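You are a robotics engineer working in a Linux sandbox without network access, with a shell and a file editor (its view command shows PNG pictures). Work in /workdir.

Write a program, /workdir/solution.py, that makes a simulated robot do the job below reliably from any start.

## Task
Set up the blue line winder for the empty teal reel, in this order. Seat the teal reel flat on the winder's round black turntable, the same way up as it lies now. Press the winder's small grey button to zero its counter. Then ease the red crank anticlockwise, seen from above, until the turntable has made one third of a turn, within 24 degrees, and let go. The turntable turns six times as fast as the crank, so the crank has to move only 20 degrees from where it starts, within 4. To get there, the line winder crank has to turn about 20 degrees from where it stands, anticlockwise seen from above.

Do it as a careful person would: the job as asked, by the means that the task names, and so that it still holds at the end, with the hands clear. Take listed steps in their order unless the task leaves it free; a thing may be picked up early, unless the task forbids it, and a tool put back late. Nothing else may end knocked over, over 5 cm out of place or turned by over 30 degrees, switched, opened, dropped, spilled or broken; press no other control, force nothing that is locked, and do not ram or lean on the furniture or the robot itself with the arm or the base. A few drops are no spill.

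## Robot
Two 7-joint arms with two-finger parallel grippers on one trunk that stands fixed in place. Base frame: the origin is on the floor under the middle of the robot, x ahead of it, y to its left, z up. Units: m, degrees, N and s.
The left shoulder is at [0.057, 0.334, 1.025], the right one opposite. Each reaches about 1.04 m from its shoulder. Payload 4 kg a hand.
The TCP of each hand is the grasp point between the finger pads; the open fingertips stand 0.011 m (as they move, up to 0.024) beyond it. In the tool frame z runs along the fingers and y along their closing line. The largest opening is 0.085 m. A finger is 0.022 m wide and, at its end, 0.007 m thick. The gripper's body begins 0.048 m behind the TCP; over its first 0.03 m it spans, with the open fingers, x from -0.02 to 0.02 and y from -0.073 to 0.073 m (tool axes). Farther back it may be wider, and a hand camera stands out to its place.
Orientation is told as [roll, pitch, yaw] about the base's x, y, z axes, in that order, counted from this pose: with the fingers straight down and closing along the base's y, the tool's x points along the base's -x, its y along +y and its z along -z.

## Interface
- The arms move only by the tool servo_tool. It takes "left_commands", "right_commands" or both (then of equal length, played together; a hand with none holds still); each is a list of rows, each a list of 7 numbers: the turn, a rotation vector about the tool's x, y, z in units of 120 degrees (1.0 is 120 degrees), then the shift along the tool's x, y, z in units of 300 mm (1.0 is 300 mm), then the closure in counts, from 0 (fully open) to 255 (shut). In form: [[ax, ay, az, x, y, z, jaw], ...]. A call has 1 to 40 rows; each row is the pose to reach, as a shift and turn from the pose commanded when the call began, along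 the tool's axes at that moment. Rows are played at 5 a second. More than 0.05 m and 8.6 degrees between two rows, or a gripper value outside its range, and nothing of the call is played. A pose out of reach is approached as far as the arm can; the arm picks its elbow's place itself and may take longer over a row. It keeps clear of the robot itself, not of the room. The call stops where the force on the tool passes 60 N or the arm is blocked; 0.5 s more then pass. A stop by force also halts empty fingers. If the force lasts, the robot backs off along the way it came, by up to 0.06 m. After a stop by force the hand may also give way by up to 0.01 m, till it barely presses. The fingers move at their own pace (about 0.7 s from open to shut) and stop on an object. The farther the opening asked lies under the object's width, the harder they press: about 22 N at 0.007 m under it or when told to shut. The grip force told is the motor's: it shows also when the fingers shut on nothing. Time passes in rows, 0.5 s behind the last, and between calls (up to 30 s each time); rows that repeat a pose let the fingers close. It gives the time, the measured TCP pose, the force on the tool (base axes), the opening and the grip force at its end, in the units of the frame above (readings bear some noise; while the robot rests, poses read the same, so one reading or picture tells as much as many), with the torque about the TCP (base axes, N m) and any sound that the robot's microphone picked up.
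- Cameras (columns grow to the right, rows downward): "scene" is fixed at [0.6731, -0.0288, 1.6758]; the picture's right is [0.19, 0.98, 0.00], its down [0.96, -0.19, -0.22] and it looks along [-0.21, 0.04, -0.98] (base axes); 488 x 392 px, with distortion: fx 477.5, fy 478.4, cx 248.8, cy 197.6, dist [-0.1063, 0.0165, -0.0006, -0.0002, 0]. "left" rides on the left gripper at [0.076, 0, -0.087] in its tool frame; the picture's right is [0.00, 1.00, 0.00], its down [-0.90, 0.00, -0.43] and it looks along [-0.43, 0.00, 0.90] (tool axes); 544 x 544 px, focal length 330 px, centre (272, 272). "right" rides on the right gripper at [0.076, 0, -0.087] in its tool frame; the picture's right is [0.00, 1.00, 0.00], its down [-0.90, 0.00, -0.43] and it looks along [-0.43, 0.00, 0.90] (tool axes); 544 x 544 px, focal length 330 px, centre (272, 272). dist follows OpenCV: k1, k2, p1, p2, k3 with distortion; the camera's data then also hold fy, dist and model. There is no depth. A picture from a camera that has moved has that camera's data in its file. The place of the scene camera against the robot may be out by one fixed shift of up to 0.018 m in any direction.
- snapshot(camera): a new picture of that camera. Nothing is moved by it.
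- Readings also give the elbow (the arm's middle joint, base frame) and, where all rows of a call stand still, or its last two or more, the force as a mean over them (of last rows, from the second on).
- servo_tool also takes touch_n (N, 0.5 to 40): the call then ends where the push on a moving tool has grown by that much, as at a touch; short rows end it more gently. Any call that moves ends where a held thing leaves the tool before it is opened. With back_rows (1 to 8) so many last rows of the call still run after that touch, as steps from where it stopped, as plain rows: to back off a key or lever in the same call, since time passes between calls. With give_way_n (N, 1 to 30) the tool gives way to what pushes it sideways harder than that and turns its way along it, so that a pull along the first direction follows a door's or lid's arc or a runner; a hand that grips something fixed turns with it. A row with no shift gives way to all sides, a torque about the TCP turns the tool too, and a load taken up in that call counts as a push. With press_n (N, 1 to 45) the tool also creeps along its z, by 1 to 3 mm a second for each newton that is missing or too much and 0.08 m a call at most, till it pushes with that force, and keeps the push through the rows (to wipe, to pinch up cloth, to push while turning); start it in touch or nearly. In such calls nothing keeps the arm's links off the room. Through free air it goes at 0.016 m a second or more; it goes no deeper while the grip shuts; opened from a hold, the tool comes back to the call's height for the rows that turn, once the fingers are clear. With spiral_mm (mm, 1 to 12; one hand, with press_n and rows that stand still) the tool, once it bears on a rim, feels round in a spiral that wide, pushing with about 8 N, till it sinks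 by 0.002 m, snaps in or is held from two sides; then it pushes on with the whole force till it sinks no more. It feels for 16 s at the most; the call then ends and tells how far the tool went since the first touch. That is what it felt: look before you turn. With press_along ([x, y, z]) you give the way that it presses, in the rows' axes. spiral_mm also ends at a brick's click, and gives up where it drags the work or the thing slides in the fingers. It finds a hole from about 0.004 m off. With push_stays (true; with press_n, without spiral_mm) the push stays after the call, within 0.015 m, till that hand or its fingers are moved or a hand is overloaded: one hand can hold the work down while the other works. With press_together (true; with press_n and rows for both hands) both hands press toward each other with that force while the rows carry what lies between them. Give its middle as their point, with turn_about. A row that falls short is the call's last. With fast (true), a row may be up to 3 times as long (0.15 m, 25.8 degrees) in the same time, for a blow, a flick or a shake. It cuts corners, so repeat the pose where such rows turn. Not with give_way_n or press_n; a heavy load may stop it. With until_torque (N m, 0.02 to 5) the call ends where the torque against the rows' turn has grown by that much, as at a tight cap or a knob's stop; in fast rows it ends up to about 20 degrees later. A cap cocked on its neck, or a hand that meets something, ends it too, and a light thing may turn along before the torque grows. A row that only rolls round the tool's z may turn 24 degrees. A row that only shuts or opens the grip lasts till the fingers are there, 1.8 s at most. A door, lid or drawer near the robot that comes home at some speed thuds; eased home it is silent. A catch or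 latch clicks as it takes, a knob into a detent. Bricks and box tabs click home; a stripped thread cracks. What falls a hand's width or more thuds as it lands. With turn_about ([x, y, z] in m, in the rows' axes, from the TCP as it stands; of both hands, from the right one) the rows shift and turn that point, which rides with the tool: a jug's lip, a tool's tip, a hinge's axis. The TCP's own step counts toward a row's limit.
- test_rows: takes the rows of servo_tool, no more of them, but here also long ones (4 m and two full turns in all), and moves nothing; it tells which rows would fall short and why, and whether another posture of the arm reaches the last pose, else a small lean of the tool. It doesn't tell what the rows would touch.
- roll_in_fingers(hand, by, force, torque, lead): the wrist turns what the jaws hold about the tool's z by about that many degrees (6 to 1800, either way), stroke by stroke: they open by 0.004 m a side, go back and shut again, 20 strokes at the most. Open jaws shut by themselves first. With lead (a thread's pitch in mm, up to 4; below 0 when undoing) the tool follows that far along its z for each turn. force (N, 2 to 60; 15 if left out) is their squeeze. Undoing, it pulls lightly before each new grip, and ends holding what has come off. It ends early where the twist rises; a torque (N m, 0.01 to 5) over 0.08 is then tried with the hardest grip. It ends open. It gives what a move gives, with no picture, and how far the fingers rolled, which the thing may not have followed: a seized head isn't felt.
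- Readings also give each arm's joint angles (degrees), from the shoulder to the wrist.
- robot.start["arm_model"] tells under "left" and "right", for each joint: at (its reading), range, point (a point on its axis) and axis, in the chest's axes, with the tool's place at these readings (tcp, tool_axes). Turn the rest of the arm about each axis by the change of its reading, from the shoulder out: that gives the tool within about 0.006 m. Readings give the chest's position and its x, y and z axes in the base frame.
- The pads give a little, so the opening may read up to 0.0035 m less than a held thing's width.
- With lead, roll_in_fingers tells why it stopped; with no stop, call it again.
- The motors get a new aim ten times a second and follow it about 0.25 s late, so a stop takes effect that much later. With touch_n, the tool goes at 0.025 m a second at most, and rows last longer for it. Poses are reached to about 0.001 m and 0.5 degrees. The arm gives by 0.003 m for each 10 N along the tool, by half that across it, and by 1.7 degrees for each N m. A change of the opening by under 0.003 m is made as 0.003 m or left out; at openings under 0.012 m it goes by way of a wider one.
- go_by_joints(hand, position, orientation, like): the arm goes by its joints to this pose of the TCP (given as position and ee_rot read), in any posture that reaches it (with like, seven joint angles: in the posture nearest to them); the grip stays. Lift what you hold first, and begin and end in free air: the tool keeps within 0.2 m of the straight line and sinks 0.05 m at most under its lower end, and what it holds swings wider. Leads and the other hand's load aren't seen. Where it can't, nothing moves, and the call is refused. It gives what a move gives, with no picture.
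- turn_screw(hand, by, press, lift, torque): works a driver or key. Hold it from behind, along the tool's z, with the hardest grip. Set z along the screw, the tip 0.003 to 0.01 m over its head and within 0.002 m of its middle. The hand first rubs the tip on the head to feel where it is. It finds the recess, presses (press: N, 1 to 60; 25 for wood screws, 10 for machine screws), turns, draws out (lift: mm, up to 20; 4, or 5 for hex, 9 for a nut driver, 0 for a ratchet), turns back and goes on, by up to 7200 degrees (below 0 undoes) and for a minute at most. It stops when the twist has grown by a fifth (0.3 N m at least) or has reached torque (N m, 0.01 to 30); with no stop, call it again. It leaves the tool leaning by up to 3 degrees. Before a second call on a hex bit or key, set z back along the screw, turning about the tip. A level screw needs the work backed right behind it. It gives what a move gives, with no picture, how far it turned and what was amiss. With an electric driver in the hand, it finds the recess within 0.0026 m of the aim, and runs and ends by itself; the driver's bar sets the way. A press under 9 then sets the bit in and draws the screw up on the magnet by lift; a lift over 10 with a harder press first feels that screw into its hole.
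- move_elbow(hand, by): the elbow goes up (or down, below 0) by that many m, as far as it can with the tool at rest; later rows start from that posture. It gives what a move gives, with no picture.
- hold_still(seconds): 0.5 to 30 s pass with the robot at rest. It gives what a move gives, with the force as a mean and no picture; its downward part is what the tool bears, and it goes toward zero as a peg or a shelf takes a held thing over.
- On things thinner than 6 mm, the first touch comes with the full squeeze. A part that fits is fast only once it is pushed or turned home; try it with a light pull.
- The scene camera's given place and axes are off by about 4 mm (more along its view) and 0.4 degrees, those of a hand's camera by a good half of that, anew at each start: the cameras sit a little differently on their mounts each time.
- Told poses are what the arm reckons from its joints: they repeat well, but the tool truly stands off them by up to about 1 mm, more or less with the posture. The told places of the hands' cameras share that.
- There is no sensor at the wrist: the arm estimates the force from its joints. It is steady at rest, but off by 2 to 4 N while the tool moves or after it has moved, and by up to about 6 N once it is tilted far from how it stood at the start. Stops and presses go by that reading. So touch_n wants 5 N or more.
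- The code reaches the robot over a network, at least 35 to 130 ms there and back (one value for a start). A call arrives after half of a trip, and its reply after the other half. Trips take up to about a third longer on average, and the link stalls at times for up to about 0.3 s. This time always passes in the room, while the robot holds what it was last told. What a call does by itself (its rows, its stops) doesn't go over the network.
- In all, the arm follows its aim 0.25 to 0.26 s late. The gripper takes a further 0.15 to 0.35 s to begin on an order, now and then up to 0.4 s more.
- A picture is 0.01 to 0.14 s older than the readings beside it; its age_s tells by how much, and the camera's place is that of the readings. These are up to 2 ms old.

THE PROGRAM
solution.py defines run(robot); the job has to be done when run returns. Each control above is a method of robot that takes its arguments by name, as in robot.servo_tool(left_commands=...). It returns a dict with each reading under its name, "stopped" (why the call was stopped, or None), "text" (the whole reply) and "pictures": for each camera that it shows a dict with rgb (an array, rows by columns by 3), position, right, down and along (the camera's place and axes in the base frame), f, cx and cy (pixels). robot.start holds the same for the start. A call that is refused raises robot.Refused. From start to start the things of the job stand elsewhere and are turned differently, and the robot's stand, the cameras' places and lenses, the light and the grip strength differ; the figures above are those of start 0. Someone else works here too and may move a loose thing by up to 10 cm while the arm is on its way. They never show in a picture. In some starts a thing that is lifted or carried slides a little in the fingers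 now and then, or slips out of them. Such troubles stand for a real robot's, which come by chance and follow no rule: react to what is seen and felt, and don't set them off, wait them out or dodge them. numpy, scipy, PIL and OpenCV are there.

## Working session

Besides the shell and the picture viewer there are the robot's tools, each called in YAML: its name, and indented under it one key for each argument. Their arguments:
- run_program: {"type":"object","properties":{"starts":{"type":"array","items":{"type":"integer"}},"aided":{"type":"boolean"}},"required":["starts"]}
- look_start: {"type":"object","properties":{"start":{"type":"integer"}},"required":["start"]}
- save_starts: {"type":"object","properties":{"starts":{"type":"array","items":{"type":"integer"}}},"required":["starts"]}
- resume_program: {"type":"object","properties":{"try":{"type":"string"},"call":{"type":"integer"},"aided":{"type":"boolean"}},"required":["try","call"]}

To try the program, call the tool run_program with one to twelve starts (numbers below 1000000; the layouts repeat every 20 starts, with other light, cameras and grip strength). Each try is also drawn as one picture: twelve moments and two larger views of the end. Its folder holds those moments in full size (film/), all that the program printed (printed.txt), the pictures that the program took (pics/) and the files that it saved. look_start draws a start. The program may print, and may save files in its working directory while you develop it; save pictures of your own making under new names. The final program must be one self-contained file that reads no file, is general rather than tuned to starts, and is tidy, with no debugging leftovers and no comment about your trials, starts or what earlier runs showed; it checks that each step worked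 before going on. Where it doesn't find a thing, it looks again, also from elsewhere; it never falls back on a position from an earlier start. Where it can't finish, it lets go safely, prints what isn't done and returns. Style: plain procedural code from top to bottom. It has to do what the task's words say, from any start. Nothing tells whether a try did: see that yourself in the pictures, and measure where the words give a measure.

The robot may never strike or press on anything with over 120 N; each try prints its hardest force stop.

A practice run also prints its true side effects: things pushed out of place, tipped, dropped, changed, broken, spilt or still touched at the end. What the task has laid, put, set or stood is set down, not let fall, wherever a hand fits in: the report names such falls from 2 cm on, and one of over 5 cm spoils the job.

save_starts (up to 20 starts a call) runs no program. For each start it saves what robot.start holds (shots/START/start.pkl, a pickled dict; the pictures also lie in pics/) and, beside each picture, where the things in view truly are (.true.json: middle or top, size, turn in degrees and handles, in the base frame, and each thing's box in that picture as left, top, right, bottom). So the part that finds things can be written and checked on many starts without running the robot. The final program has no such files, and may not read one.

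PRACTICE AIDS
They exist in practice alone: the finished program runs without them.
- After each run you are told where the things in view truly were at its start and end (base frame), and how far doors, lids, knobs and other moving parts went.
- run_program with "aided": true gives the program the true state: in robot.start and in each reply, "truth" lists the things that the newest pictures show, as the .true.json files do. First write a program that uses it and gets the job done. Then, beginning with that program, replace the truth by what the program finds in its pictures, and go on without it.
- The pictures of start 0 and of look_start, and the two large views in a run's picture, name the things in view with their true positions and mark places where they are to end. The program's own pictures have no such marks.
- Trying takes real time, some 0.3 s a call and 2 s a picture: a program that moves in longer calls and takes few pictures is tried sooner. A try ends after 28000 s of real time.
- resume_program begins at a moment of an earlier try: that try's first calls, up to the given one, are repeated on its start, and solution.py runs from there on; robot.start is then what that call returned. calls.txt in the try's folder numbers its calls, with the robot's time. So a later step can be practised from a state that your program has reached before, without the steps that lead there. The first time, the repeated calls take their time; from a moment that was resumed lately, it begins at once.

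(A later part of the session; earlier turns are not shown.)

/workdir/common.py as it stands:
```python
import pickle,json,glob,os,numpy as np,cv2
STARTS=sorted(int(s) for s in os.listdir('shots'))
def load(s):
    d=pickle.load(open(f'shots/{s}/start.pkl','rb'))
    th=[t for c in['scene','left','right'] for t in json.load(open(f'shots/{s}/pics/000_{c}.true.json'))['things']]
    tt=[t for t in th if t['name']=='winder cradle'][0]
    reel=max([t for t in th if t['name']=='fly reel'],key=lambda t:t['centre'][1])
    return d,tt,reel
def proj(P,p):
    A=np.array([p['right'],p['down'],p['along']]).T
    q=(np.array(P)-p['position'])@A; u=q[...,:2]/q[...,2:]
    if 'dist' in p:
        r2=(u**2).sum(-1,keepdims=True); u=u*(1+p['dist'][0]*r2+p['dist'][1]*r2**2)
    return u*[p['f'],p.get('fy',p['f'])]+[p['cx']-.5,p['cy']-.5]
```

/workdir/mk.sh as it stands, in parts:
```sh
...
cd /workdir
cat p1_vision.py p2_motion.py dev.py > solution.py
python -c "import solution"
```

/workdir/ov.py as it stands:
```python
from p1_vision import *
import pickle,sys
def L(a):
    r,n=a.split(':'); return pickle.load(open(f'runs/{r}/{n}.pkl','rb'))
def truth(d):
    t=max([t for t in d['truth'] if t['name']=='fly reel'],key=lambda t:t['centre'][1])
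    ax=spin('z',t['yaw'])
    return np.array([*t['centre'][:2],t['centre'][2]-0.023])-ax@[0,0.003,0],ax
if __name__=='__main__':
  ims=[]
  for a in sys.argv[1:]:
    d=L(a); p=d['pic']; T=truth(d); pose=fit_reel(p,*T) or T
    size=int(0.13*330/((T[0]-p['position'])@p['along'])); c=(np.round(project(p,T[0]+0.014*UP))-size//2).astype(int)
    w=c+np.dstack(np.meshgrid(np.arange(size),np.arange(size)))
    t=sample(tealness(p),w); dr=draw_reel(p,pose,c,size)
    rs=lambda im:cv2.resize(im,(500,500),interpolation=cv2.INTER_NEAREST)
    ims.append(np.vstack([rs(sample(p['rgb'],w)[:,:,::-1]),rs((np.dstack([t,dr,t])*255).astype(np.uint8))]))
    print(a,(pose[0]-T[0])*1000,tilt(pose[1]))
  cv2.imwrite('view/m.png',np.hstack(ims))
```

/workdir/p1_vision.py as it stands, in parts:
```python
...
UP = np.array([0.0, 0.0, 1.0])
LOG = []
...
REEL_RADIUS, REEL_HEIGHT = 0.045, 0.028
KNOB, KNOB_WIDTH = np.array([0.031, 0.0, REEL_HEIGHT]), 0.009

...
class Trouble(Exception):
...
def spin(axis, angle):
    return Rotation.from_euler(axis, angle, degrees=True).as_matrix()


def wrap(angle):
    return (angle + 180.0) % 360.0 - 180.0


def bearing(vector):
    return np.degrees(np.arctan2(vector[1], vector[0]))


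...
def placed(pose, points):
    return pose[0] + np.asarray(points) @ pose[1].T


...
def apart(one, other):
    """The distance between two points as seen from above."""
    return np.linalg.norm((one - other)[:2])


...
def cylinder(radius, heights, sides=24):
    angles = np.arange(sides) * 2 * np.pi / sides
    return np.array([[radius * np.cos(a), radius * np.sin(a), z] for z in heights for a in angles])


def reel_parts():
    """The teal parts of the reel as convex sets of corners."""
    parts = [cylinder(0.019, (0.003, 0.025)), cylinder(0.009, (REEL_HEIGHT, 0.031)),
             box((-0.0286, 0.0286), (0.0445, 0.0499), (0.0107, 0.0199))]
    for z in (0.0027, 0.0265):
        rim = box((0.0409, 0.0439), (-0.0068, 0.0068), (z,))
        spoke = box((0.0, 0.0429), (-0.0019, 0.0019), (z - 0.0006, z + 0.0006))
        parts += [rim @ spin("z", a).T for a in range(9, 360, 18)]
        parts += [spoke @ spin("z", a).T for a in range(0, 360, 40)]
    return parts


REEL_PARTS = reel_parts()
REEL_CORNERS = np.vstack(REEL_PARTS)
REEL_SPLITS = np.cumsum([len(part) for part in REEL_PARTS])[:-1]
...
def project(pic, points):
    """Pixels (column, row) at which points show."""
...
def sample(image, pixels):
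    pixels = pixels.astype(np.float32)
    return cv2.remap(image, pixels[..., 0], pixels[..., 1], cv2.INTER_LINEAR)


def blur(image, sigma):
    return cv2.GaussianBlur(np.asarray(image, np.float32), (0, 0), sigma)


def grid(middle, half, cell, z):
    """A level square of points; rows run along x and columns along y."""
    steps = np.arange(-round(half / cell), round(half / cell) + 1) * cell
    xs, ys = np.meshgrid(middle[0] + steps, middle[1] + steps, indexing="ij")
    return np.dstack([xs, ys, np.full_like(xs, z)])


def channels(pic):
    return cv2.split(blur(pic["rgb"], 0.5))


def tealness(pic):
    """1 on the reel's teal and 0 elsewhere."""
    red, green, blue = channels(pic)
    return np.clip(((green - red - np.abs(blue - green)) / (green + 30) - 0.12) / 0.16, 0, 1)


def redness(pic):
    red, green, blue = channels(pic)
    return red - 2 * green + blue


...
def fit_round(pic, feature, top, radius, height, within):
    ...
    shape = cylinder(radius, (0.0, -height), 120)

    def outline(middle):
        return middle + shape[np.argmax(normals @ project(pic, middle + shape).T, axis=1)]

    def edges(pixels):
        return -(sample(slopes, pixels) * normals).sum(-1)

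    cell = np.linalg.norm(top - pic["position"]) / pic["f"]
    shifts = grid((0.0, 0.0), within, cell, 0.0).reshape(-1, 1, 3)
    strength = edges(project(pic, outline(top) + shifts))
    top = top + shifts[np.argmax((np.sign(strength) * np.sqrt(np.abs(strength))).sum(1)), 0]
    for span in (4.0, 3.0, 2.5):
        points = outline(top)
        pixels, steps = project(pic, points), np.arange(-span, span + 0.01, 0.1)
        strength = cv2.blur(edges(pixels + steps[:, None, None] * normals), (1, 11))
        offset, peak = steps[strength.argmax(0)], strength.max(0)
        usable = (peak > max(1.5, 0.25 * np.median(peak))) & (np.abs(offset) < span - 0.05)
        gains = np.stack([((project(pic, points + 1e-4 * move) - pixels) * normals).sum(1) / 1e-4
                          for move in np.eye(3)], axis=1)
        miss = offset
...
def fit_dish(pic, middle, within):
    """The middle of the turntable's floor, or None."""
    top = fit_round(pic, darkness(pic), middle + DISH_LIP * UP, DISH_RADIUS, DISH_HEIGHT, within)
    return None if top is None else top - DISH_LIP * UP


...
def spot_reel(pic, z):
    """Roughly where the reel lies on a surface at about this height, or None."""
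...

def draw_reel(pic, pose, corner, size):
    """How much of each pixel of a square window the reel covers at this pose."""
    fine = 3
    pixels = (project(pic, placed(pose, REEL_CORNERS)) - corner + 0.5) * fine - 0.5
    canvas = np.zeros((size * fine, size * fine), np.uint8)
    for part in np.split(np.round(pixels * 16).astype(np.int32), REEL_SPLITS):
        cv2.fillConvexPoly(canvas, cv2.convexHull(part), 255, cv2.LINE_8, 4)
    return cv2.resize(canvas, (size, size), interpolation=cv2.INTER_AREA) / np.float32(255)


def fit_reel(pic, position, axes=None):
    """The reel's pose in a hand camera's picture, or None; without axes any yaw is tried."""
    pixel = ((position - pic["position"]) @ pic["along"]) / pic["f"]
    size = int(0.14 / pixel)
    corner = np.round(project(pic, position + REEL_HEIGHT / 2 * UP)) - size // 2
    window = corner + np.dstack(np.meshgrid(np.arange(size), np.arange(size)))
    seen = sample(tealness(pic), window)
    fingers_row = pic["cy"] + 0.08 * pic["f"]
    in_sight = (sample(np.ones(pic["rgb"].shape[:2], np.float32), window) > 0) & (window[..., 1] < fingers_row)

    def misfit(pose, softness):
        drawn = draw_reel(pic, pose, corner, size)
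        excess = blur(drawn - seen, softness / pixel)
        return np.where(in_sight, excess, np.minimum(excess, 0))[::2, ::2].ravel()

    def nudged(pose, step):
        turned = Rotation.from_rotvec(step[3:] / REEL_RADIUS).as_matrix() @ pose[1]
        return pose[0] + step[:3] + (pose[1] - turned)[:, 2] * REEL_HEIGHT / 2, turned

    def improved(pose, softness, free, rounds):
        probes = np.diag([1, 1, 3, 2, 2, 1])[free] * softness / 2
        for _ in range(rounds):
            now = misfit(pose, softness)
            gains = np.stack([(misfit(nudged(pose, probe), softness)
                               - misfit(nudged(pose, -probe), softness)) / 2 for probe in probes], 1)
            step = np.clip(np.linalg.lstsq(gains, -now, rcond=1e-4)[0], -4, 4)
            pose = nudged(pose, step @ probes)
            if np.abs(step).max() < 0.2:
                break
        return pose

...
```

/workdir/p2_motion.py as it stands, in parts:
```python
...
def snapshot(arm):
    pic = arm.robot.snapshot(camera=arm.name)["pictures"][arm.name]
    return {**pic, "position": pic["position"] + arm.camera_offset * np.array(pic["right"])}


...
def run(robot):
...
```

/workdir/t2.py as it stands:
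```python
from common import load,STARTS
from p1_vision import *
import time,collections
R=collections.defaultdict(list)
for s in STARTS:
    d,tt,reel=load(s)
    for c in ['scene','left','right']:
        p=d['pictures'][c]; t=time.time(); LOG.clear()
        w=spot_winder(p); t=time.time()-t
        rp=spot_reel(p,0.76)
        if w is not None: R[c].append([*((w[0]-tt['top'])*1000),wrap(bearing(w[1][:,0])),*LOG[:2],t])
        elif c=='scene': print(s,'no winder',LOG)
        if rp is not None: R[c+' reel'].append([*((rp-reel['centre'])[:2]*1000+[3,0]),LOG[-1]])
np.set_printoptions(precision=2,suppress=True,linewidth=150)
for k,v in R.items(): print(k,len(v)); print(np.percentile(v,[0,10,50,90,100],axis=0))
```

View /workdir/view/m.png

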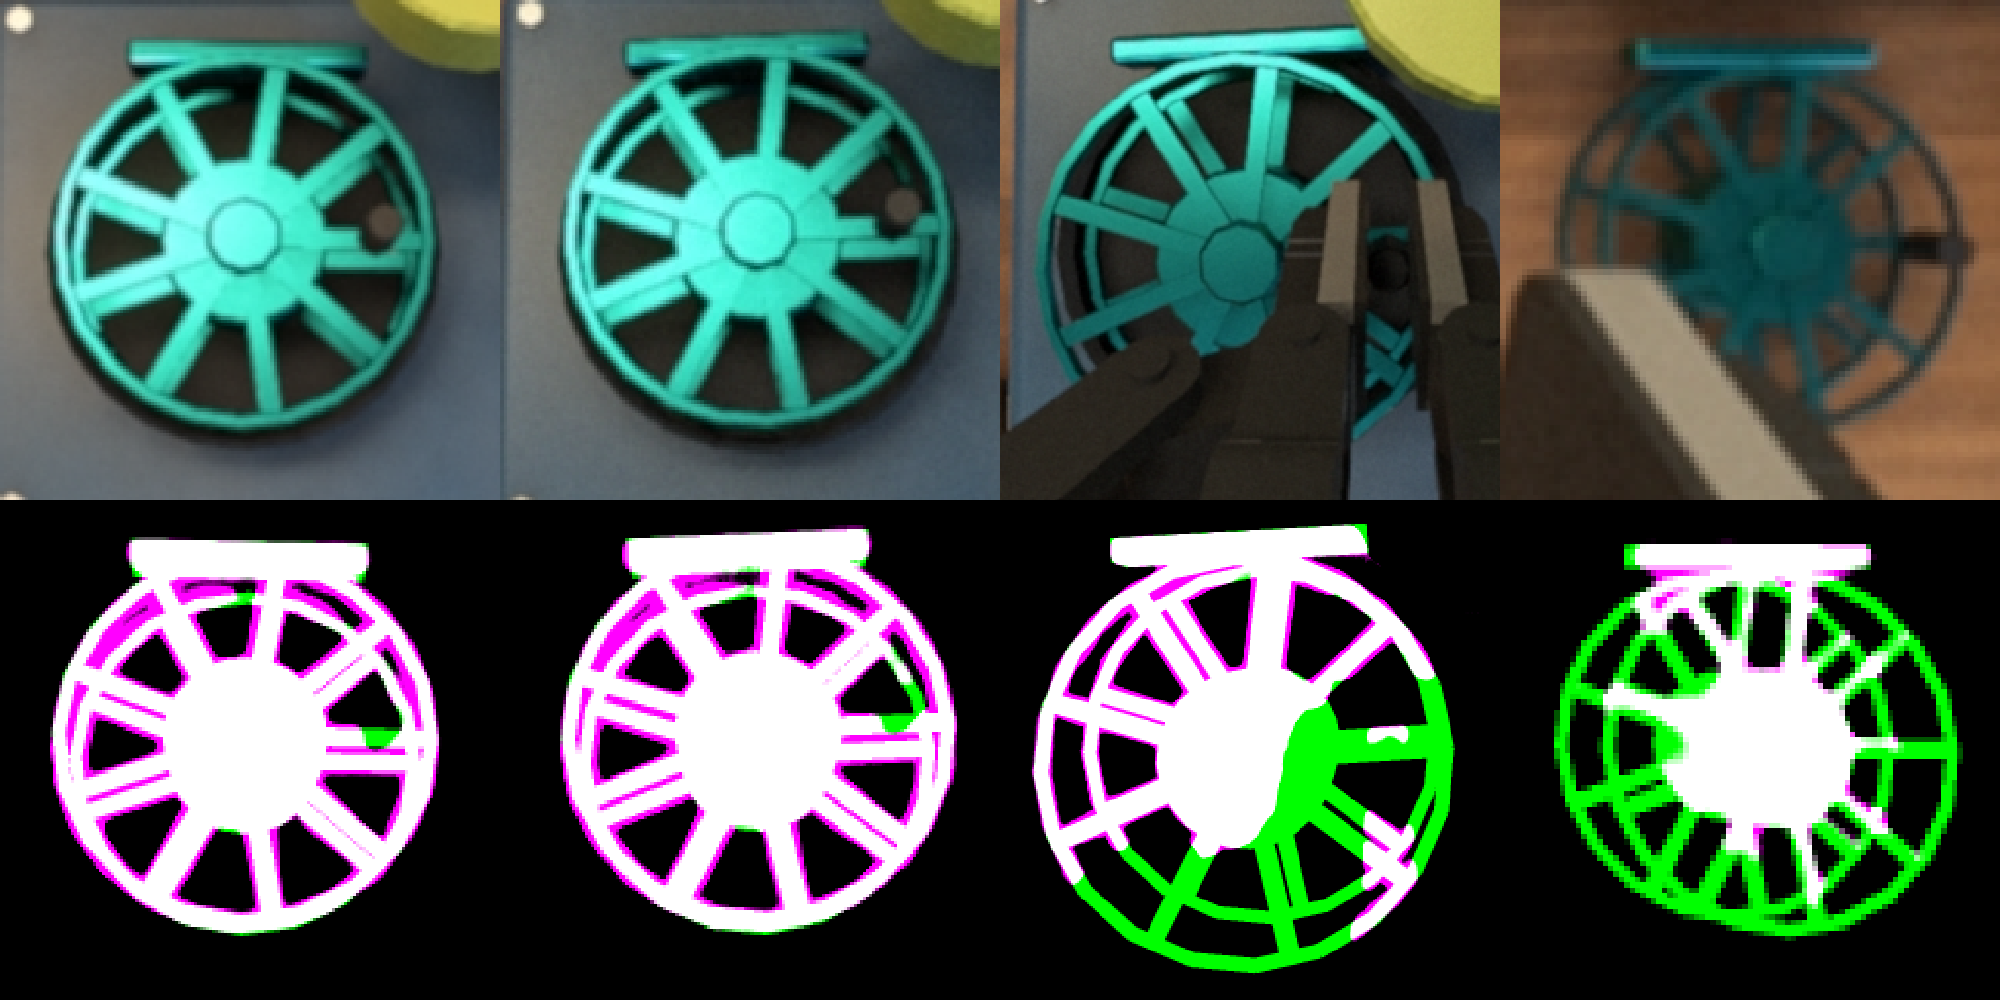

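```bash
cd /workdir && cat > t6.py <<'E'
from ov import *
ims=[]
for a in '010_start3:p41 010_start5:p51 010_start5:p06 010_start2:p07 010_start0:p10 010_start4:p05'.split():
    p=L(a)['pic']; r,g,b=channels(p); t=2*g-r-b
    rs=lambda im:cv2.resize(im,(400,400))
    ims.append(np.vstack([rs(p['rgb'][:,:,::-1]),rs(cv2.applyColorMap(np.clip((t+40)*2,0,255).astype(np.uint8),cv2.COLORMAP_TURBO))]))
cv2.imwrite('view/m.png',np.vstack([np.hstack(ims[:3]),np.hstack(ims[3:])]))
E
python t6.py
```

```text
(no output)
```

View /workdir/view/m.png

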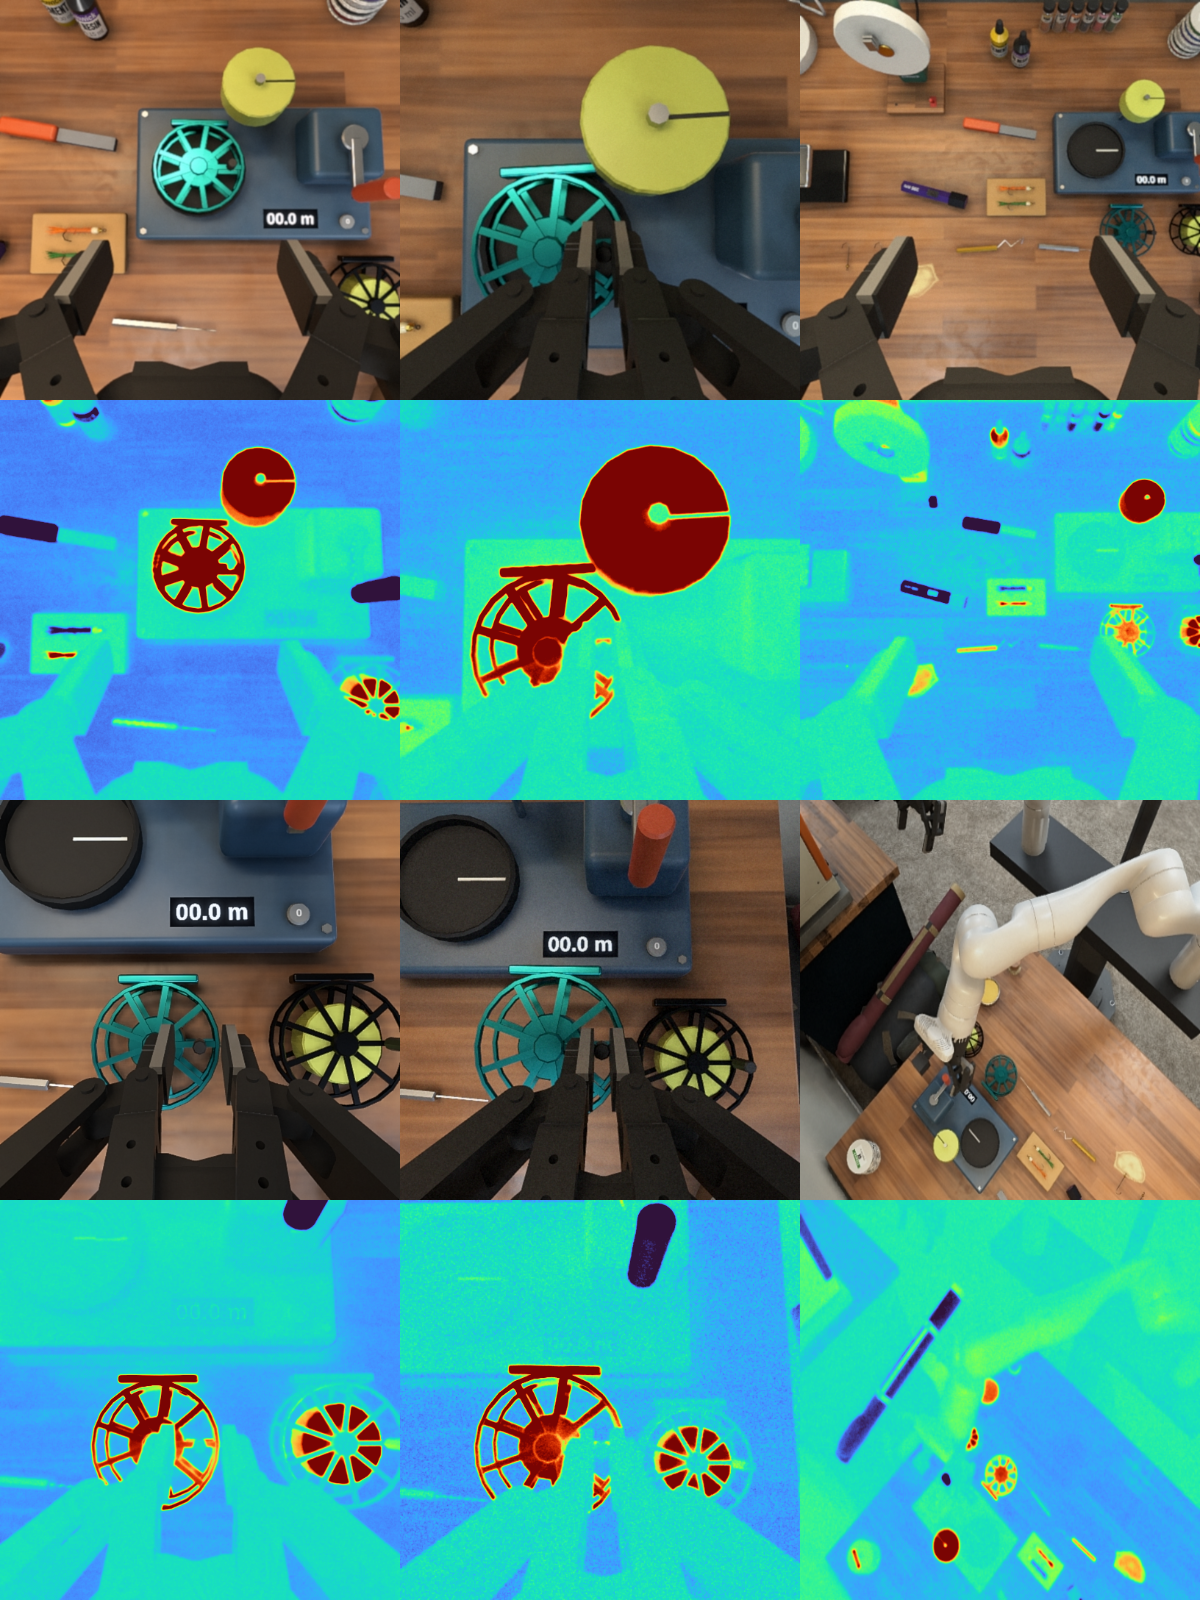

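```bash
cd /workdir && python - <<'E'
s=open('p1_vision.py').read()
a=s.index('def draw_reel(')
s=s[:a]+'''def draw_reel(pic, pose, corner, size):
    """How much of each pixel of a square window the reel's teal covers at this pose."""
    fine = 3
    pixels = (project(pic, placed(pose, REEL_CORNERS)) - corner + 0.5) * fine - 0.5
    canvas = np.zeros((size * fine, size * fine), np.uint8)
    *teal, knob = np.split(np.round(pixels * 16).astype(np.int32), REEL_SPLITS)
    for part in teal:
        cv2.fillConvexPoly(canvas, cv2.convexHull(part), 255, cv2.LINE_8, 4)
    cv2.fillConvexPoly(canvas, cv2.convexHull(knob), 0, cv2.LINE_8, 4)
    return cv2.resize(canvas, (size, size), interpolation=cv2.INTER_AREA) / np.float32(255)


def reel_window(pic, corner, size):
    """How much teal each pixel of a square window shows, and whether the reel could show there."""
    window = corner + np.dstack(np.meshgrid(np.arange(size), np.arange(size)))
    red, green, blue = (sample(channel, window) for channel in channels(pic))
    chroma = np.maximum(2 * green - red - blue, 0)
    weight = sample(tealness(pic), window) * chroma
    strength = [blur(part, size / 20) + 0.05 * part.mean() for part in (weight * chroma + 1e-2, weight + 1e-4)]
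    yellow = (chroma > 25) & (red > 0.8 * green) & (blue < 0.75 * green)
    aside, below = np.moveaxis((window - [pic["cx"], pic["cy"]]) / pic["f"], 2, 0)
    fingers = (below > 0.06) & (np.abs(aside) < 4.5 * pic["opening"] + 0.07 + 0.7 * below) | (below > 0.3)
    hidden = fingers | (green == 0) & (red == 0) | (blur(yellow, 2) > 0.1)
    return np.minimum(chroma * strength[1] / strength[0], 1.2), (~hidden).astype(np.float32)


def fit_reel(pic, position, axes=None):
    """The reel's pose in a hand camera's picture, or None; without axes any yaw is tried."""
    pixel = ((position - pic["position"]) @ pic["along"]) / pic["f"]
    size = int(0.14 / pixel)
    corner = np.round(project(pic, position + REEL_HEIGHT / 2 * UP)) - size // 2
    seen, in_sight = reel_window(pic, corner, size)

    def misfit(pose, softness):
        drawn = draw_reel(pic, pose, corner, size)
        return blur((drawn - seen) * in_sight, softness / pixel)[::2, ::2].ravel()

    def nudged(pose, step):
        turned = Rotation.from_rotvec(step[3:] / REEL_RADIUS).as_matrix() @ pose[1]
        return pose[0] + step[:3] + (pose[1] - turned)[:, 2] * REEL_HEIGHT / 2, turned

    def improved(pose, softness, free, rounds):
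        probes = np.diag([1, 1, 3, 2, 2, 1])[free] * softness / 2
        for _ in range(rounds):
            gains = [(misfit(nudged(pose, probe), softness) - misfit(nudged(pose, -probe), softness)) / 2
                     for probe in probes]
            gains.append(blur(seen * in_sight, softness / pixel)[::2, ::2].ravel())
            step = np.linalg.lstsq(np.array(gains).T, -misfit(pose, softness), rcond=1e-4)[0][:-1]
            pose = nudged(pose, np.clip(step, -4, 4) @ probes)
            if np.abs(step).max() < 0.2:
                break
        return pose

    def best_yaw(pose, angles, softness):
        return min(((pose[0], pose[1] @ spin("z", angle)) for angle in angles),
                   key=lambda turned: (misfit(turned, softness) ** 2).sum())

    if axes is None:
        pose = improved((position, np.eye(3)), 0.003, [0, 1, 2], 4)
        pose = best_yaw(pose, range(0, 360, 8), 0.002)
    else:
        pose = (position, axes)
    every = list(range(6))
    pose = improved(pose, 0.003, [0, 1, 2, 5], 5)
    pose = improved(pose, 0.0018, every, 6)
    pose = improved(best_yaw(pose, range(0, 360, 40), 0.001), 0.001, every, 6)
    pose = improved(pose, 0.0006, every, 4)
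    drawn = blur(draw_reel(pic, pose, corner, size), 1.0)
    match = np.corrcoef(drawn[in_sight > 0], seen[in_sight > 0])[0, 1]
    LOG.append((match, (drawn * in_sight).sum() / drawn.sum()))
    return pose if match > 0.8 else None
'''
s=s.replace('''    """The teal parts of the reel as convex sets of corners."""''','''    """The reel's teal parts and, last, its black knob, as convex sets of corners."""''')
s=s.replace('''    return parts

''','''    return parts + [KNOB + cylinder(KNOB_WIDTH / 2, (0.0, KNOB_HEIGHT))]

''')
s=s.replace("KNOB, KNOB_WIDTH = np.array([0.031, 0.0, REEL_HEIGHT]), 0.009","KNOB, KNOB_WIDTH, KNOB_HEIGHT = np.array([0.031, 0.0, REEL_HEIGHT]), 0.009, 0.018")
open('p1_vision.py','w').write(s)
s=open('p2_motion.py').read()
s=s.replace('''    return {**pic, "position": pic["position"] + arm.camera_offset * np.array(pic["right"])}''','''    return {**pic, "position": pic["position"] + arm.camera_offset * pic["right"],
            "opening": arm.reading[arm.name + "_width"]}''')
open('p2_motion.py','w').write(s)
E
cat > ev.py <<'E'
import sys,glob,pickle,time,os
import p1_vision as V
from p1_vision import *
from multiprocessing import Pool
cv2.setNumThreads(1)
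np.set_printoptions(precision=1,suppress=True,linewidth=170,sign=' ')
def load(f):
    d=pickle.load(open(f,'rb'))
    if d['cam']!='scene': d['pic']['opening']=d['r'][d['cam']+'_width']
    return d
def truth(d):
    ts=[t for t in d['truth'] if t['name']=='fly reel']
    if not ts: return None
    t=max(ts,key=lambda t:t['centre'][1])
    ax=spin('z',t['yaw'])
    return np.array([*t['centre'][:2],t['centre'][2]-0.023])-ax@[0,0.003,0],ax,t['tilt']
def one(run):
    fs=sorted(glob.glob(run+'/p*.pkl')); out=[]; W=None; seen={}
    for f in fs:
        d=load(f); p=d['pic']; who=d['who'].split('/')[-1]
        for t in d['truth'] or []:
            if t['name']=='line winder crank' and W is None: W=np.round(np.array([t['centre'][0]+0.011,t['centre'][1]+0.14,0.794]),2); W[2]=0.794
        if who=='find_winder' and p['position'][2]<1.02: E=fit_dish(p,W,0.01)-W
        if who not in('find_reel','take_reel','held_reel'): continue
        T=truth(d)
        if T is None or T[2]>0: continue
        kind=who+('/table' if T[0][2]<0.7615 else '/dish' if T[0][2]<0.7955 else '/hover' if apart(T[0],W)<0.02 else '/air')
        seen[kind]=seen.get(kind,0)+1
        if seen[kind]>2: continue
        if who=='find_reel': pose=fit_reel(p,spot_reel(p,T[0][2]+E[2]))
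        else: pose=fit_reel(p,T[0]+E+[0.002,-0.002,0.002],T[1]@spin('z',4))
        if pose is None: out.append((kind,f,None,LOG[-1])); continue
        out.append((kind,f,np.r_[(pose[0]-T[0]-E)*1000,wrap(bearing(pose[1][:,0])-bearing(T[1][:,0])),np.degrees(pose[1][:2,2])],LOG[-1]))
    return out
if __name__=='__main__':
    runs=[r for a in sys.argv[1:] if a!='-v' for r in sorted(glob.glob(f'runs/{a}*'))]
    res=sum(Pool(2).map(one,runs),[])
    for k in sorted(set(r[0] for r in res)):
        R=[r for r in res if r[0]==k]; A=np.array([r[2] for r in R if r[2] is not None]); M=np.array([r[3] for r in R])
        print(f'{k:18s} n={len(A)}/{len(R)} mean',A.mean(0),'sd',A.std(0),'max',np.abs(A).max(0),'match %.2f..%.2f vis %.2f'%(M[:,0].min(),M[:,0].max(),M[:,1].min()))
        if '-v' in sys.argv:
            for r in R: print('     ',r[1],r[2],np.round(r[3],2).tolist())
E
export OMP_NUM_THREADS=1; time python ev.py 009 010
```

```text
multiprocessing.pool.RemoteTraceback: 
"""
Traceback (most recent call last):
  File "/workdir/ev.py", line 23, in one
    if who=='find_winder' and p['position'][2]<1.02: E=fit_dish(p,W,0.01)-W
                                                       ~~~~~~~~~~~~~~~~~~^~
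TypeError: unsupported operand type(s) for -: 'NoneType' and 'float'
"""

The above exception was the direct cause of the following exception:

Traceback (most recent call last):
  File "/workdir/ev.py", line 37, in <module>
    res=sum(Pool(2).map(one,runs),[])
            ~~~~~~~~~~~^^^^^^^^^^
TypeError: unsupported operand type(s) for -: 'NoneType' and 'float'

real	0m4.409s
user	0m7.428s
sys	0m0.477s
```

```bash
cd /workdir && python - <<'E'
s=open('ev.py').read()
s=s.replace("""        for t in d['truth'] or []:
            if t['name']=='line winder crank' and W is None: W=np.round(np.array([t['centre'][0]+0.011,t['centre'][1]+0.14,0.794]),2); W[2]=0.794
""","")
s=s.replace("W=None; seen={}","W=dish_of(run); seen={}")
s=s.replace("def one(run):","""def dish_of(run):
    k=int(run.split('start')[1].split('_')[0])%20
    for ks,w in(((1,6,11),(.82,.08)),((2,7,12),(.77,.08)),((3,8,13,16),(.77,.13)),((4,9,14,17),(.82,.13))):
        if k in ks: return np.array([*w,0.794])
    return np.array([.72,.13,.794])
def one(run):""")
s=s.replace("E=fit_dish(p,W,0.01)-W","E=fit_dish(p,W,0.01); print(run,'dish',None if E is None else (E-W)*1000,round(LOG[-1],2)); E=E-W if E is not None else np.zeros(3)")
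open('ev.py','w').write(s)
E
export OMP_NUM_THREADS=1; time python ev.py 009 010; grep -h "fit_dish" runs/010*/printed.txt
```

```text
runs/010_start0 dish [-2.5 -1.  -0.9] 1.0
runs/010_start3 dish [-0.   1.4 -0.7] 1.0
runs/010_start5 dish None 0.55
runs/009_start1 dish [-2.9 -1.2  3.9] 1.0
runs/010_start2 dish [ 0.1  1.6 -3.6] 1.0
runs/010_start4 dish [ 1.   0.7 -3.5] 1.0
runs/010_start6 dish [-0.1  3.3  1.5] 1.0
find_reel/dish     n=12/12 mean [-0.2  0.1  1.7  0.3  0.4  0. ] sd [ 0.5  0.6  1.8  0.4  0.2  0.2] max [ 0.9  1.3  5.7  1.2  0.8  0.6] match 0.94..0.96 vis 1.00
find_reel/table    n=5/7 mean [ 0.  -0.4 -0.   0.2 -0.2  0.1] sd [ 0.7  0.6  1.8  0.3  0.3  0.3] max [ 1.   1.1  3.4  0.5  0.6  0.5] match 0.54..0.98 vis 0.76
held_reel/air      n=9/9 mean [-0.1 -0.4 -0.3  0.4  0.4  0. ] sd [ 0.5  0.5  1.5  0.3  0.3  0.1] max [ 0.9  1.6  3.8  0.7  0.9  0.3] match 0.95..0.96 vis 0.48
held_reel/dish     n=12/12 mean [ 0.3 -0.3  0.5  0.2 -0.2 -0.2] sd [ 0.4  0.7  1.7  0.3  0.2  0.2] max [ 1.   2.   4.2  0.9  0.8  0.8] match 0.96..0.97 vis 0.47
held_reel/hover    n=11/11 mean [ 0.3 -0.5  0.6  0.2 -0.5 -0. ] sd [ 0.6  0.8  1.8  0.3  0.2  0.2] max [ 1.3  2.1  4.6  0.5  1.   0.4] match 0.96..0.97 vis 0.46
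held_reel/table    n=7/7 mean [ 0.1 -0.4 -0.1  0.3 -0.2  0. ] sd [ 0.5  0.7  1.7  0.3  0.2  0.2] max [ 0.9  1.8  4.1  0.8  0.5  0.4] match 0.95..0.96 vis 0.48
take_reel/dish     n=10/10 mean [ 0.3 -0.   1.3  0.1 -0.5 -0.2] sd [ 0.5  0.7  1.7  0.4  0.2  0.2] max [ 1.1  1.6  4.7  0.9  0.8  0.6] match 0.97..0.97 vis 0.35
take_reel/table    n=7/7 mean [ 0.2 -0.4 -0.1  0.2 -0.4  0.1] sd [ 0.5  0.5  1.6  0.3  0.2  0.2] max [ 1.   1.7  3.8  0.6  0.7  0.5] match 0.94..0.96 vis 0.36
      fit_dish [0.7244 0.1315 0.8135] [0.97]
      fit_dish [0.7174 0.1285 0.7932] [0.97]
      fit_dish [0.7175 0.129  0.7931] [1.]
      fit_dish [0.779  0.0902 0.8038] [0.93]
      fit_dish [0.7703 0.0821 0.7907] [0.98]
      fit_dish [0.7701 0.0816 0.7904] [1.]
      fit_dish [0.7518 0.1273 0.8019] [0.98]
      fit_dish [0.7711 0.1313 0.7928] [0.98]
      fit_dish [0.77   0.1314 0.7933] [1.]
      fit_dish [0.8151 0.1166 0.8031] [0.93]
      fit_dish [0.8204 0.1305 0.7903] [0.98]
      fit_dish [0.821  0.1307 0.7905] [1.]
      fit_dish [0.7127 0.1381 0.8043] [0.85]
      fit_dish [0.7208 0.1288 0.798 ] [1.]
      fit_dish [0.7207 0.1286 0.7984] [1.]
      fit_dish [0.8291 0.0774 0.8133] [0.93]
      fit_dish [0.8212 0.0839 0.7955] [0.98]
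      fit_dish [0.8199 0.0833 0.7955] [1.]
real	0m4.454s
user	0m7.921s
sys	0m0.464s
```

```bash
cd /workdir && python - <<'E'
s=open('p1_vision.py').read()
old=s[s.index('    cell = np.linalg.norm(top - pic["position"])'):s.index('    for span in (4.0')]
new='''    def best_shift(middle):
        shifts = grid((0.0, 0.0), within, np.linalg.norm(middle - pic["position"]) / pic["f"], 0.0)
        shifts = shifts.reshape(-1, 1, 3)
        strength = edges(project(pic, outline(middle) + shifts))
        score = (np.sign(strength) * np.sqrt(np.abs(strength))).sum(1)
        return score.max(), middle + shifts[score.argmax(), 0]

    guesses = pic["position"] + np.outer(np.linspace(0.94, 1.06, 7), top - pic["position"])
    top = max(map(best_shift, guesses), key=lambda found: found[0])[1]
'''
s=s.replace(old,new)
open('p1_vision.py','w').write(s)
E
export OMP_NUM_THREADS=1; python ev.py 009 010 -v | grep -v "^      runs" ;  python ev.py 009 010 -v | grep -A7 "^find_reel/table"; python t2.py | tail -5
```

```text
runs/010_start0 dish [-2.5 -1.  -0.9] 1.0
runs/010_start3 dish [-0.   1.4 -0.7] 1.0
runs/010_start5 dish [ 0.7 -1.4  4.4] 1.0
runs/009_start1 dish [-2.9 -1.2  3.9] 1.0
runs/010_start2 dish [ 0.1  1.6 -3.6] 1.0
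runs/010_start4 dish [ 1.   0.7 -3.5] 1.0
runs/010_start6 dish [-0.1  3.3  1.5] 1.0
find_reel/dish     n=12/12 mean [-0.3  0.3  1.   0.3  0.4  0.1] sd [ 0.4  0.4  0.4  0.4  0.2  0.2] max [ 0.9  1.1  1.6  1.2  0.8  0.5] match 0.94..0.96 vis 1.00
find_reel/table    n=5/7 mean [-0.1 -0.1 -1.   0.2 -0.2  0.1] sd [ 0.4  0.5  0.3  0.3  0.3  0.3] max [ 0.9  1.   1.3  0.5  0.6  0.4] match 0.54..0.98 vis 0.76
held_reel/air      n=9/9 mean [-0.2 -0.3 -0.8  0.4  0.4  0. ] sd [ 0.5  0.3  0.4  0.3  0.3  0.1] max [ 0.9  0.8  1.2  0.7  0.9  0.3] match 0.95..0.96 vis 0.48
held_reel/dish     n=12/12 mean [ 0.2 -0.  -0.2  0.2 -0.2 -0.2] sd [ 0.3  0.4  0.6  0.3  0.2  0.2] max [ 0.7  0.6  0.9  0.9  0.8  0.8] match 0.96..0.97 vis 0.47
held_reel/hover    n=11/11 mean [ 0.1 -0.2 -0.2  0.2 -0.5 -0. ] sd [ 0.4  0.4  0.4  0.3  0.2  0.2] max [ 1.   0.7  0.7  0.5  1.   0.4] match 0.96..0.97 vis 0.46
held_reel/table    n=7/7 mean [ 0.  -0.2 -0.7  0.3 -0.2  0. ] sd [ 0.4  0.3  0.3  0.4  0.2  0.2] max [ 0.9  0.7  1.3  0.8  0.5  0.4] match 0.95..0.96 vis 0.48
take_reel/dish     n=10/10 mean [ 0.2  0.3  0.4  0.1 -0.6 -0.2] sd [ 0.4  0.3  0.2  0.4  0.2  0.2] max [ 0.7  0.7  0.6  0.8  0.8  0.6] match 0.97..0.97 vis 0.35
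take_reel/table    n=7/7 mean [ 0.1 -0.2 -0.8  0.2 -0.4  0.1] sd [ 0.4  0.1  0.3  0.3  0.2  0.2] max [ 0.8  0.4  1.2  0.6  0.7  0.5] match 0.94..0.96 vis 0.36
find_reel/table    n=5/7 mean [-0.1 -0.1 -1.   0.2 -0.2  0.1] sd [ 0.4  0.5  0.3  0.3  0.3  0.3] max [ 0.9  1.   1.3  0.5  0.6  0.4] match 0.54..0.98 vis 0.76
      runs/009_start1/p06.pkl [-0.9 -1.  -1.3  0.5 -0.3  0.4] [0.96, 0.98]
      runs/010_start0/p07.pkl None [0.55, 1.0]
      runs/010_start2/p06.pkl [ 0.2 -0.3 -0.9 -0.3 -0.3  0.1] [0.97, 0.95]
      runs/010_start3/p06.pkl None [0.54, 1.0]
      runs/010_start4/p06.pkl [-0.2  0.1 -0.7  0.5  0.2  0.3] [0.98, 0.98]
      runs/010_start5/p07.pkl [ 0.3  0.3 -1.   0.3 -0.1 -0.3] [0.97, 0.9]
      runs/010_start6/p06.pkl [ 0.2  0.4 -1.3  0.  -0.6 -0.2] [0.97, 0.76]
[[-19.    -7.     0.15]
 [ -8.    -4.     0.32]
 [  8.     1.     0.55]
 [ 13.9    8.     0.63]
 [ 18.    20.     0.72]]
```

```bash
cd /workdir && for s in 0 3; do grep -A22 "PIC p05" runs/010_start$s/printed.txt | sed -E 's/ q\[.*//' | cut -c1-150; echo; done; for s in 0 2 3 4 5 6; do echo start $s; grep -A3 -E "PIC.*put_reel/held_reel" runs/010_start$s/printed.txt | grep "TRUE fly"; done; grep -h "held thing\|left the\|slip" runs/010*/printed.txt | head
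```

```text
#11 PIC p05 scene seat_reel/find_reel/survey/scene_picture
      spot_reel None [0.14]
#12 t=30.1 seat_reel/find_reel/survey left [0.5776, 0.3, 1.1061] [-0.2, 30.0, 179.7] F[1.2, -1.4, -1.5] w0.0852
#13 PIC p06 left seat_reel/find_reel/survey
      spot_reel [0.599  0.045  0.7591] [0.52]
#14 t=33.3 seat_reel/find_reel left [0.5268, 0.045, 0.9396] [-0.2, 29.9, 179.8] F[1.5, 0.9, -1.1] w0.0852
#15 PIC p07 left seat_reel/find_reel
      spot_reel [0.596  0.045  0.7761] [0.52]
      spot_reel [0.602  0.045  0.7591] [0.55]
      fit_reel None [0.69 0.69]
      spot_reel [0.59   0.045  0.7931] [0.48]
      fit_reel [0.5894 0.0437 0.7586] yaw -91.0 tilt 0.2 [0.99 0.93]
#16 t=36.0 seat_reel/take_reel left [0.5832, 0.0128, 0.8417] [-0.3, 30.3, 179.9] F[2.1, 0.1, -0.6] w0.0264
#17 PIC p08 left seat_reel/take_reel
      fit_reel [0.5896 0.0436 0.759 ] yaw -91.0 tilt 0.4 [1.   0.96]
#18 t=40.2 seat_reel/take_reel left [0.5832, 0.0119, 0.8139] [-0.3, 30.2, 179.9] F[1.3, -0.5, 0.1] w0.0264
#19 t=41.2 seat_reel/take_reel left [0.5833, 0.0125, 0.8164] [-0.3, 30.3, 179.9] F[2.1, -0.7, -1.9] w0.0264
#20 t=43.1 seat_reel/take_reel/set_fingers left [0.5833, 0.0126, 0.8151] [-0.3, 30.3, 179.9] F[1.7, -0.2, -1.9] w0.0088
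#21 PIC p09 left seat_reel/take_reel/held_reel
        TRUE fly reel [0.595, 0.044, 0.783] -91.0 0
      fit_reel [0.5895 0.0421 0.7589] yaw -90.8 tilt 0.3 [0.99 0.96]
#22 t=45.1 seat_reel/put_reel/carry_reel left [0.583, 0.0124, 0.8627] [-0.6, 30.4, 179.7] F[2.2, 1.3, -1.2] w0.0088
#23 PIC p10 left seat_reel/put_reel/carry_reel/held_reel

#11 PIC p05 scene seat_reel/find_reel/survey/scene_picture
      spot_reel [0.623  0.087  0.7593] [0.29]
#12 t=27.9 seat_reel/find_reel left [0.5505, 0.0876, 0.9398] [-0.1, 29.9, 179.8] F[-1.1, -0.4, 0.4] w0.0853
#13 PIC p06 left seat_reel/find_reel
      spot_reel [0.632  0.072  0.7763] [0.49]
      spot_reel [0.638  0.072  0.7593] [0.53]
      fit_reel None [0.66 0.67]
      spot_reel [0.626  0.072  0.7933] [0.45]
      fit_reel [0.626  0.0708 0.7565] yaw -90.2 tilt 1.5 [1.   0.87]
#14 t=30.4 seat_reel/take_reel left [0.6184, 0.0396, 0.8392] [-0.2, 31.7, 179.7] F[-1.8, -1.2, 0.2] w0.026
#15 PIC p07 left seat_reel/take_reel
      fit_reel [0.6247 0.0709 0.7582] yaw -90.2 tilt 0.7 [1.   0.93]
#16 t=34.1 seat_reel/take_reel left [0.6186, 0.0397, 0.8148] [-0.2, 31.6, 179.7] F[-0.1, -1.1, 0.7] w0.026
#17 t=35.1 seat_reel/take_reel left [0.6184, 0.0398, 0.8171] [-0.2, 31.7, 179.7] F[-0.2, 1.0, -1.6] w0.026
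#18 t=37.1 seat_reel/take_reel/set_fingers left [0.6184, 0.0397, 0.8171] [-0.1, 31.6, 179.7] F[-0.6, 1.0, -1.7] w0.0088
#19 PIC p08 left seat_reel/take_reel/held_reel
        TRUE fly reel [0.628, 0.071, 0.783] -90.0 0
      fit_reel [0.625  0.0722 0.7579] yaw -90.2 tilt 0.6 [1.   0.93]
#20 t=39.2 seat_reel/put_reel/carry_reel left [0.6187, 0.0396, 0.8668] [-0.3, 31.3, 179.7] F[-3.7, -0.8, -1.4] w0.0088
#21 PIC p09 left seat_reel/put_reel/carry_reel/held_reel
        TRUE fly reel [0.628, 0.071, 0.833] -90.0 0
      fit_reel [0.6249 0.0719 0.8079] yaw -90.3 tilt 0.9 [1.   0.89]
#22 t=41.5 seat_reel/put_reel/carry_reel left [0.6543, 0.0999, 0.8662] [0.0, 30.6, 179.7] F[-4.1, -0.8, -0.9] w0.0088

start 0
        TRUE fly reel [0.723, 0.13, 0.818] -91.0 0
        TRUE fly reel [0.723, 0.129, 0.817] -90.0 0
        TRUE fly reel [0.723, 0.13, 0.818] -90.0 0
        TRUE fly reel [0.722, 0.13, 0.818] -89.0 0
        TRUE fly reel [0.723, 0.13, 0.817] -89.0 0
start 2
        TRUE fly reel [0.773, 0.08, 0.818] -90.0 0
        TRUE fly reel [0.773, 0.08, 0.818] -89.0 0
        TRUE fly reel [0.772, 0.08, 0.818] -89.0 0
        TRUE fly reel [0.772, 0.08, 0.818] -86.0 0
        TRUE fly reel [0.772, 0.08, 0.818] -85.0 0
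        TRUE fly reel [0.772, 0.08, 0.818] -83.0 0
        TRUE fly reel [0.772, 0.08, 0.818] -82.0 0
start 3
        TRUE fly reel [0.772, 0.13, 0.818] -90.0 0
        TRUE fly reel [0.773, 0.129, 0.818] -92.0 0
        TRUE fly reel [0.773, 0.13, 0.818] -92.0 0
        TRUE fly reel [0.772, 0.129, 0.818] -91.0 0
start 4
        TRUE fly reel [0.823, 0.13, 0.817] -90.0 0
        TRUE fly reel [0.824, 0.129, 0.818] -89.0 0
        TRUE fly reel [0.824, 0.13, 0.818] -86.0 0
        TRUE fly reel [0.823, 0.13, 0.818] -85.0 0
        TRUE fly reel [0.824, 0.13, 0.817] -84.0 0
        TRUE fly reel [0.823, 0.13, 0.818] -83.0 1
        TRUE fly reel [0.824, 0.13, 0.817] -82.0 0
start 5
        TRUE fly reel [0.723, 0.13, 0.818] -90.0 0
        TRUE fly reel [0.723, 0.13, 0.818] -89.0 0
        TRUE fly reel [0.723, 0.13, 0.818] -88.0 0
        TRUE fly reel [0.723, 0.131, 0.817] -87.0 0
start 6
        TRUE fly reel [0.824, 0.08, 0.818] -90.0 0
```

```bash
cd /workdir && cat > t7.py <<'E'
from ev import *
ims=[]
for f in sorted(glob.glob('runs/009*/p*.pkl')+glob.glob('runs/010*/p*.pkl')):
    d=load(f)
    if d['who']=='turn_crank' and len(ims)<5:
        p=d['pic']; im=p['rgb'][190:400,220:330,::-1]; r=redness(p)[190:400,220:330]
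        R,G,B=channels(p); r2=((R-1.0*G-0.*B)/(R+30))[190:400,220:330]
        rs=lambda im:cv2.resize(im,None,fx=2,fy=2)
        cm=lambda x:cv2.applyColorMap(np.clip(x,0,255).astype(np.uint8),cv2.COLORMAP_TURBO)
        ims.append(np.vstack([rs(im),rs(cm((r+20)*2))]))
cv2.imwrite('view/m.png',np.hstack(ims))
E
python t7.py
```

```text
(no output)
```

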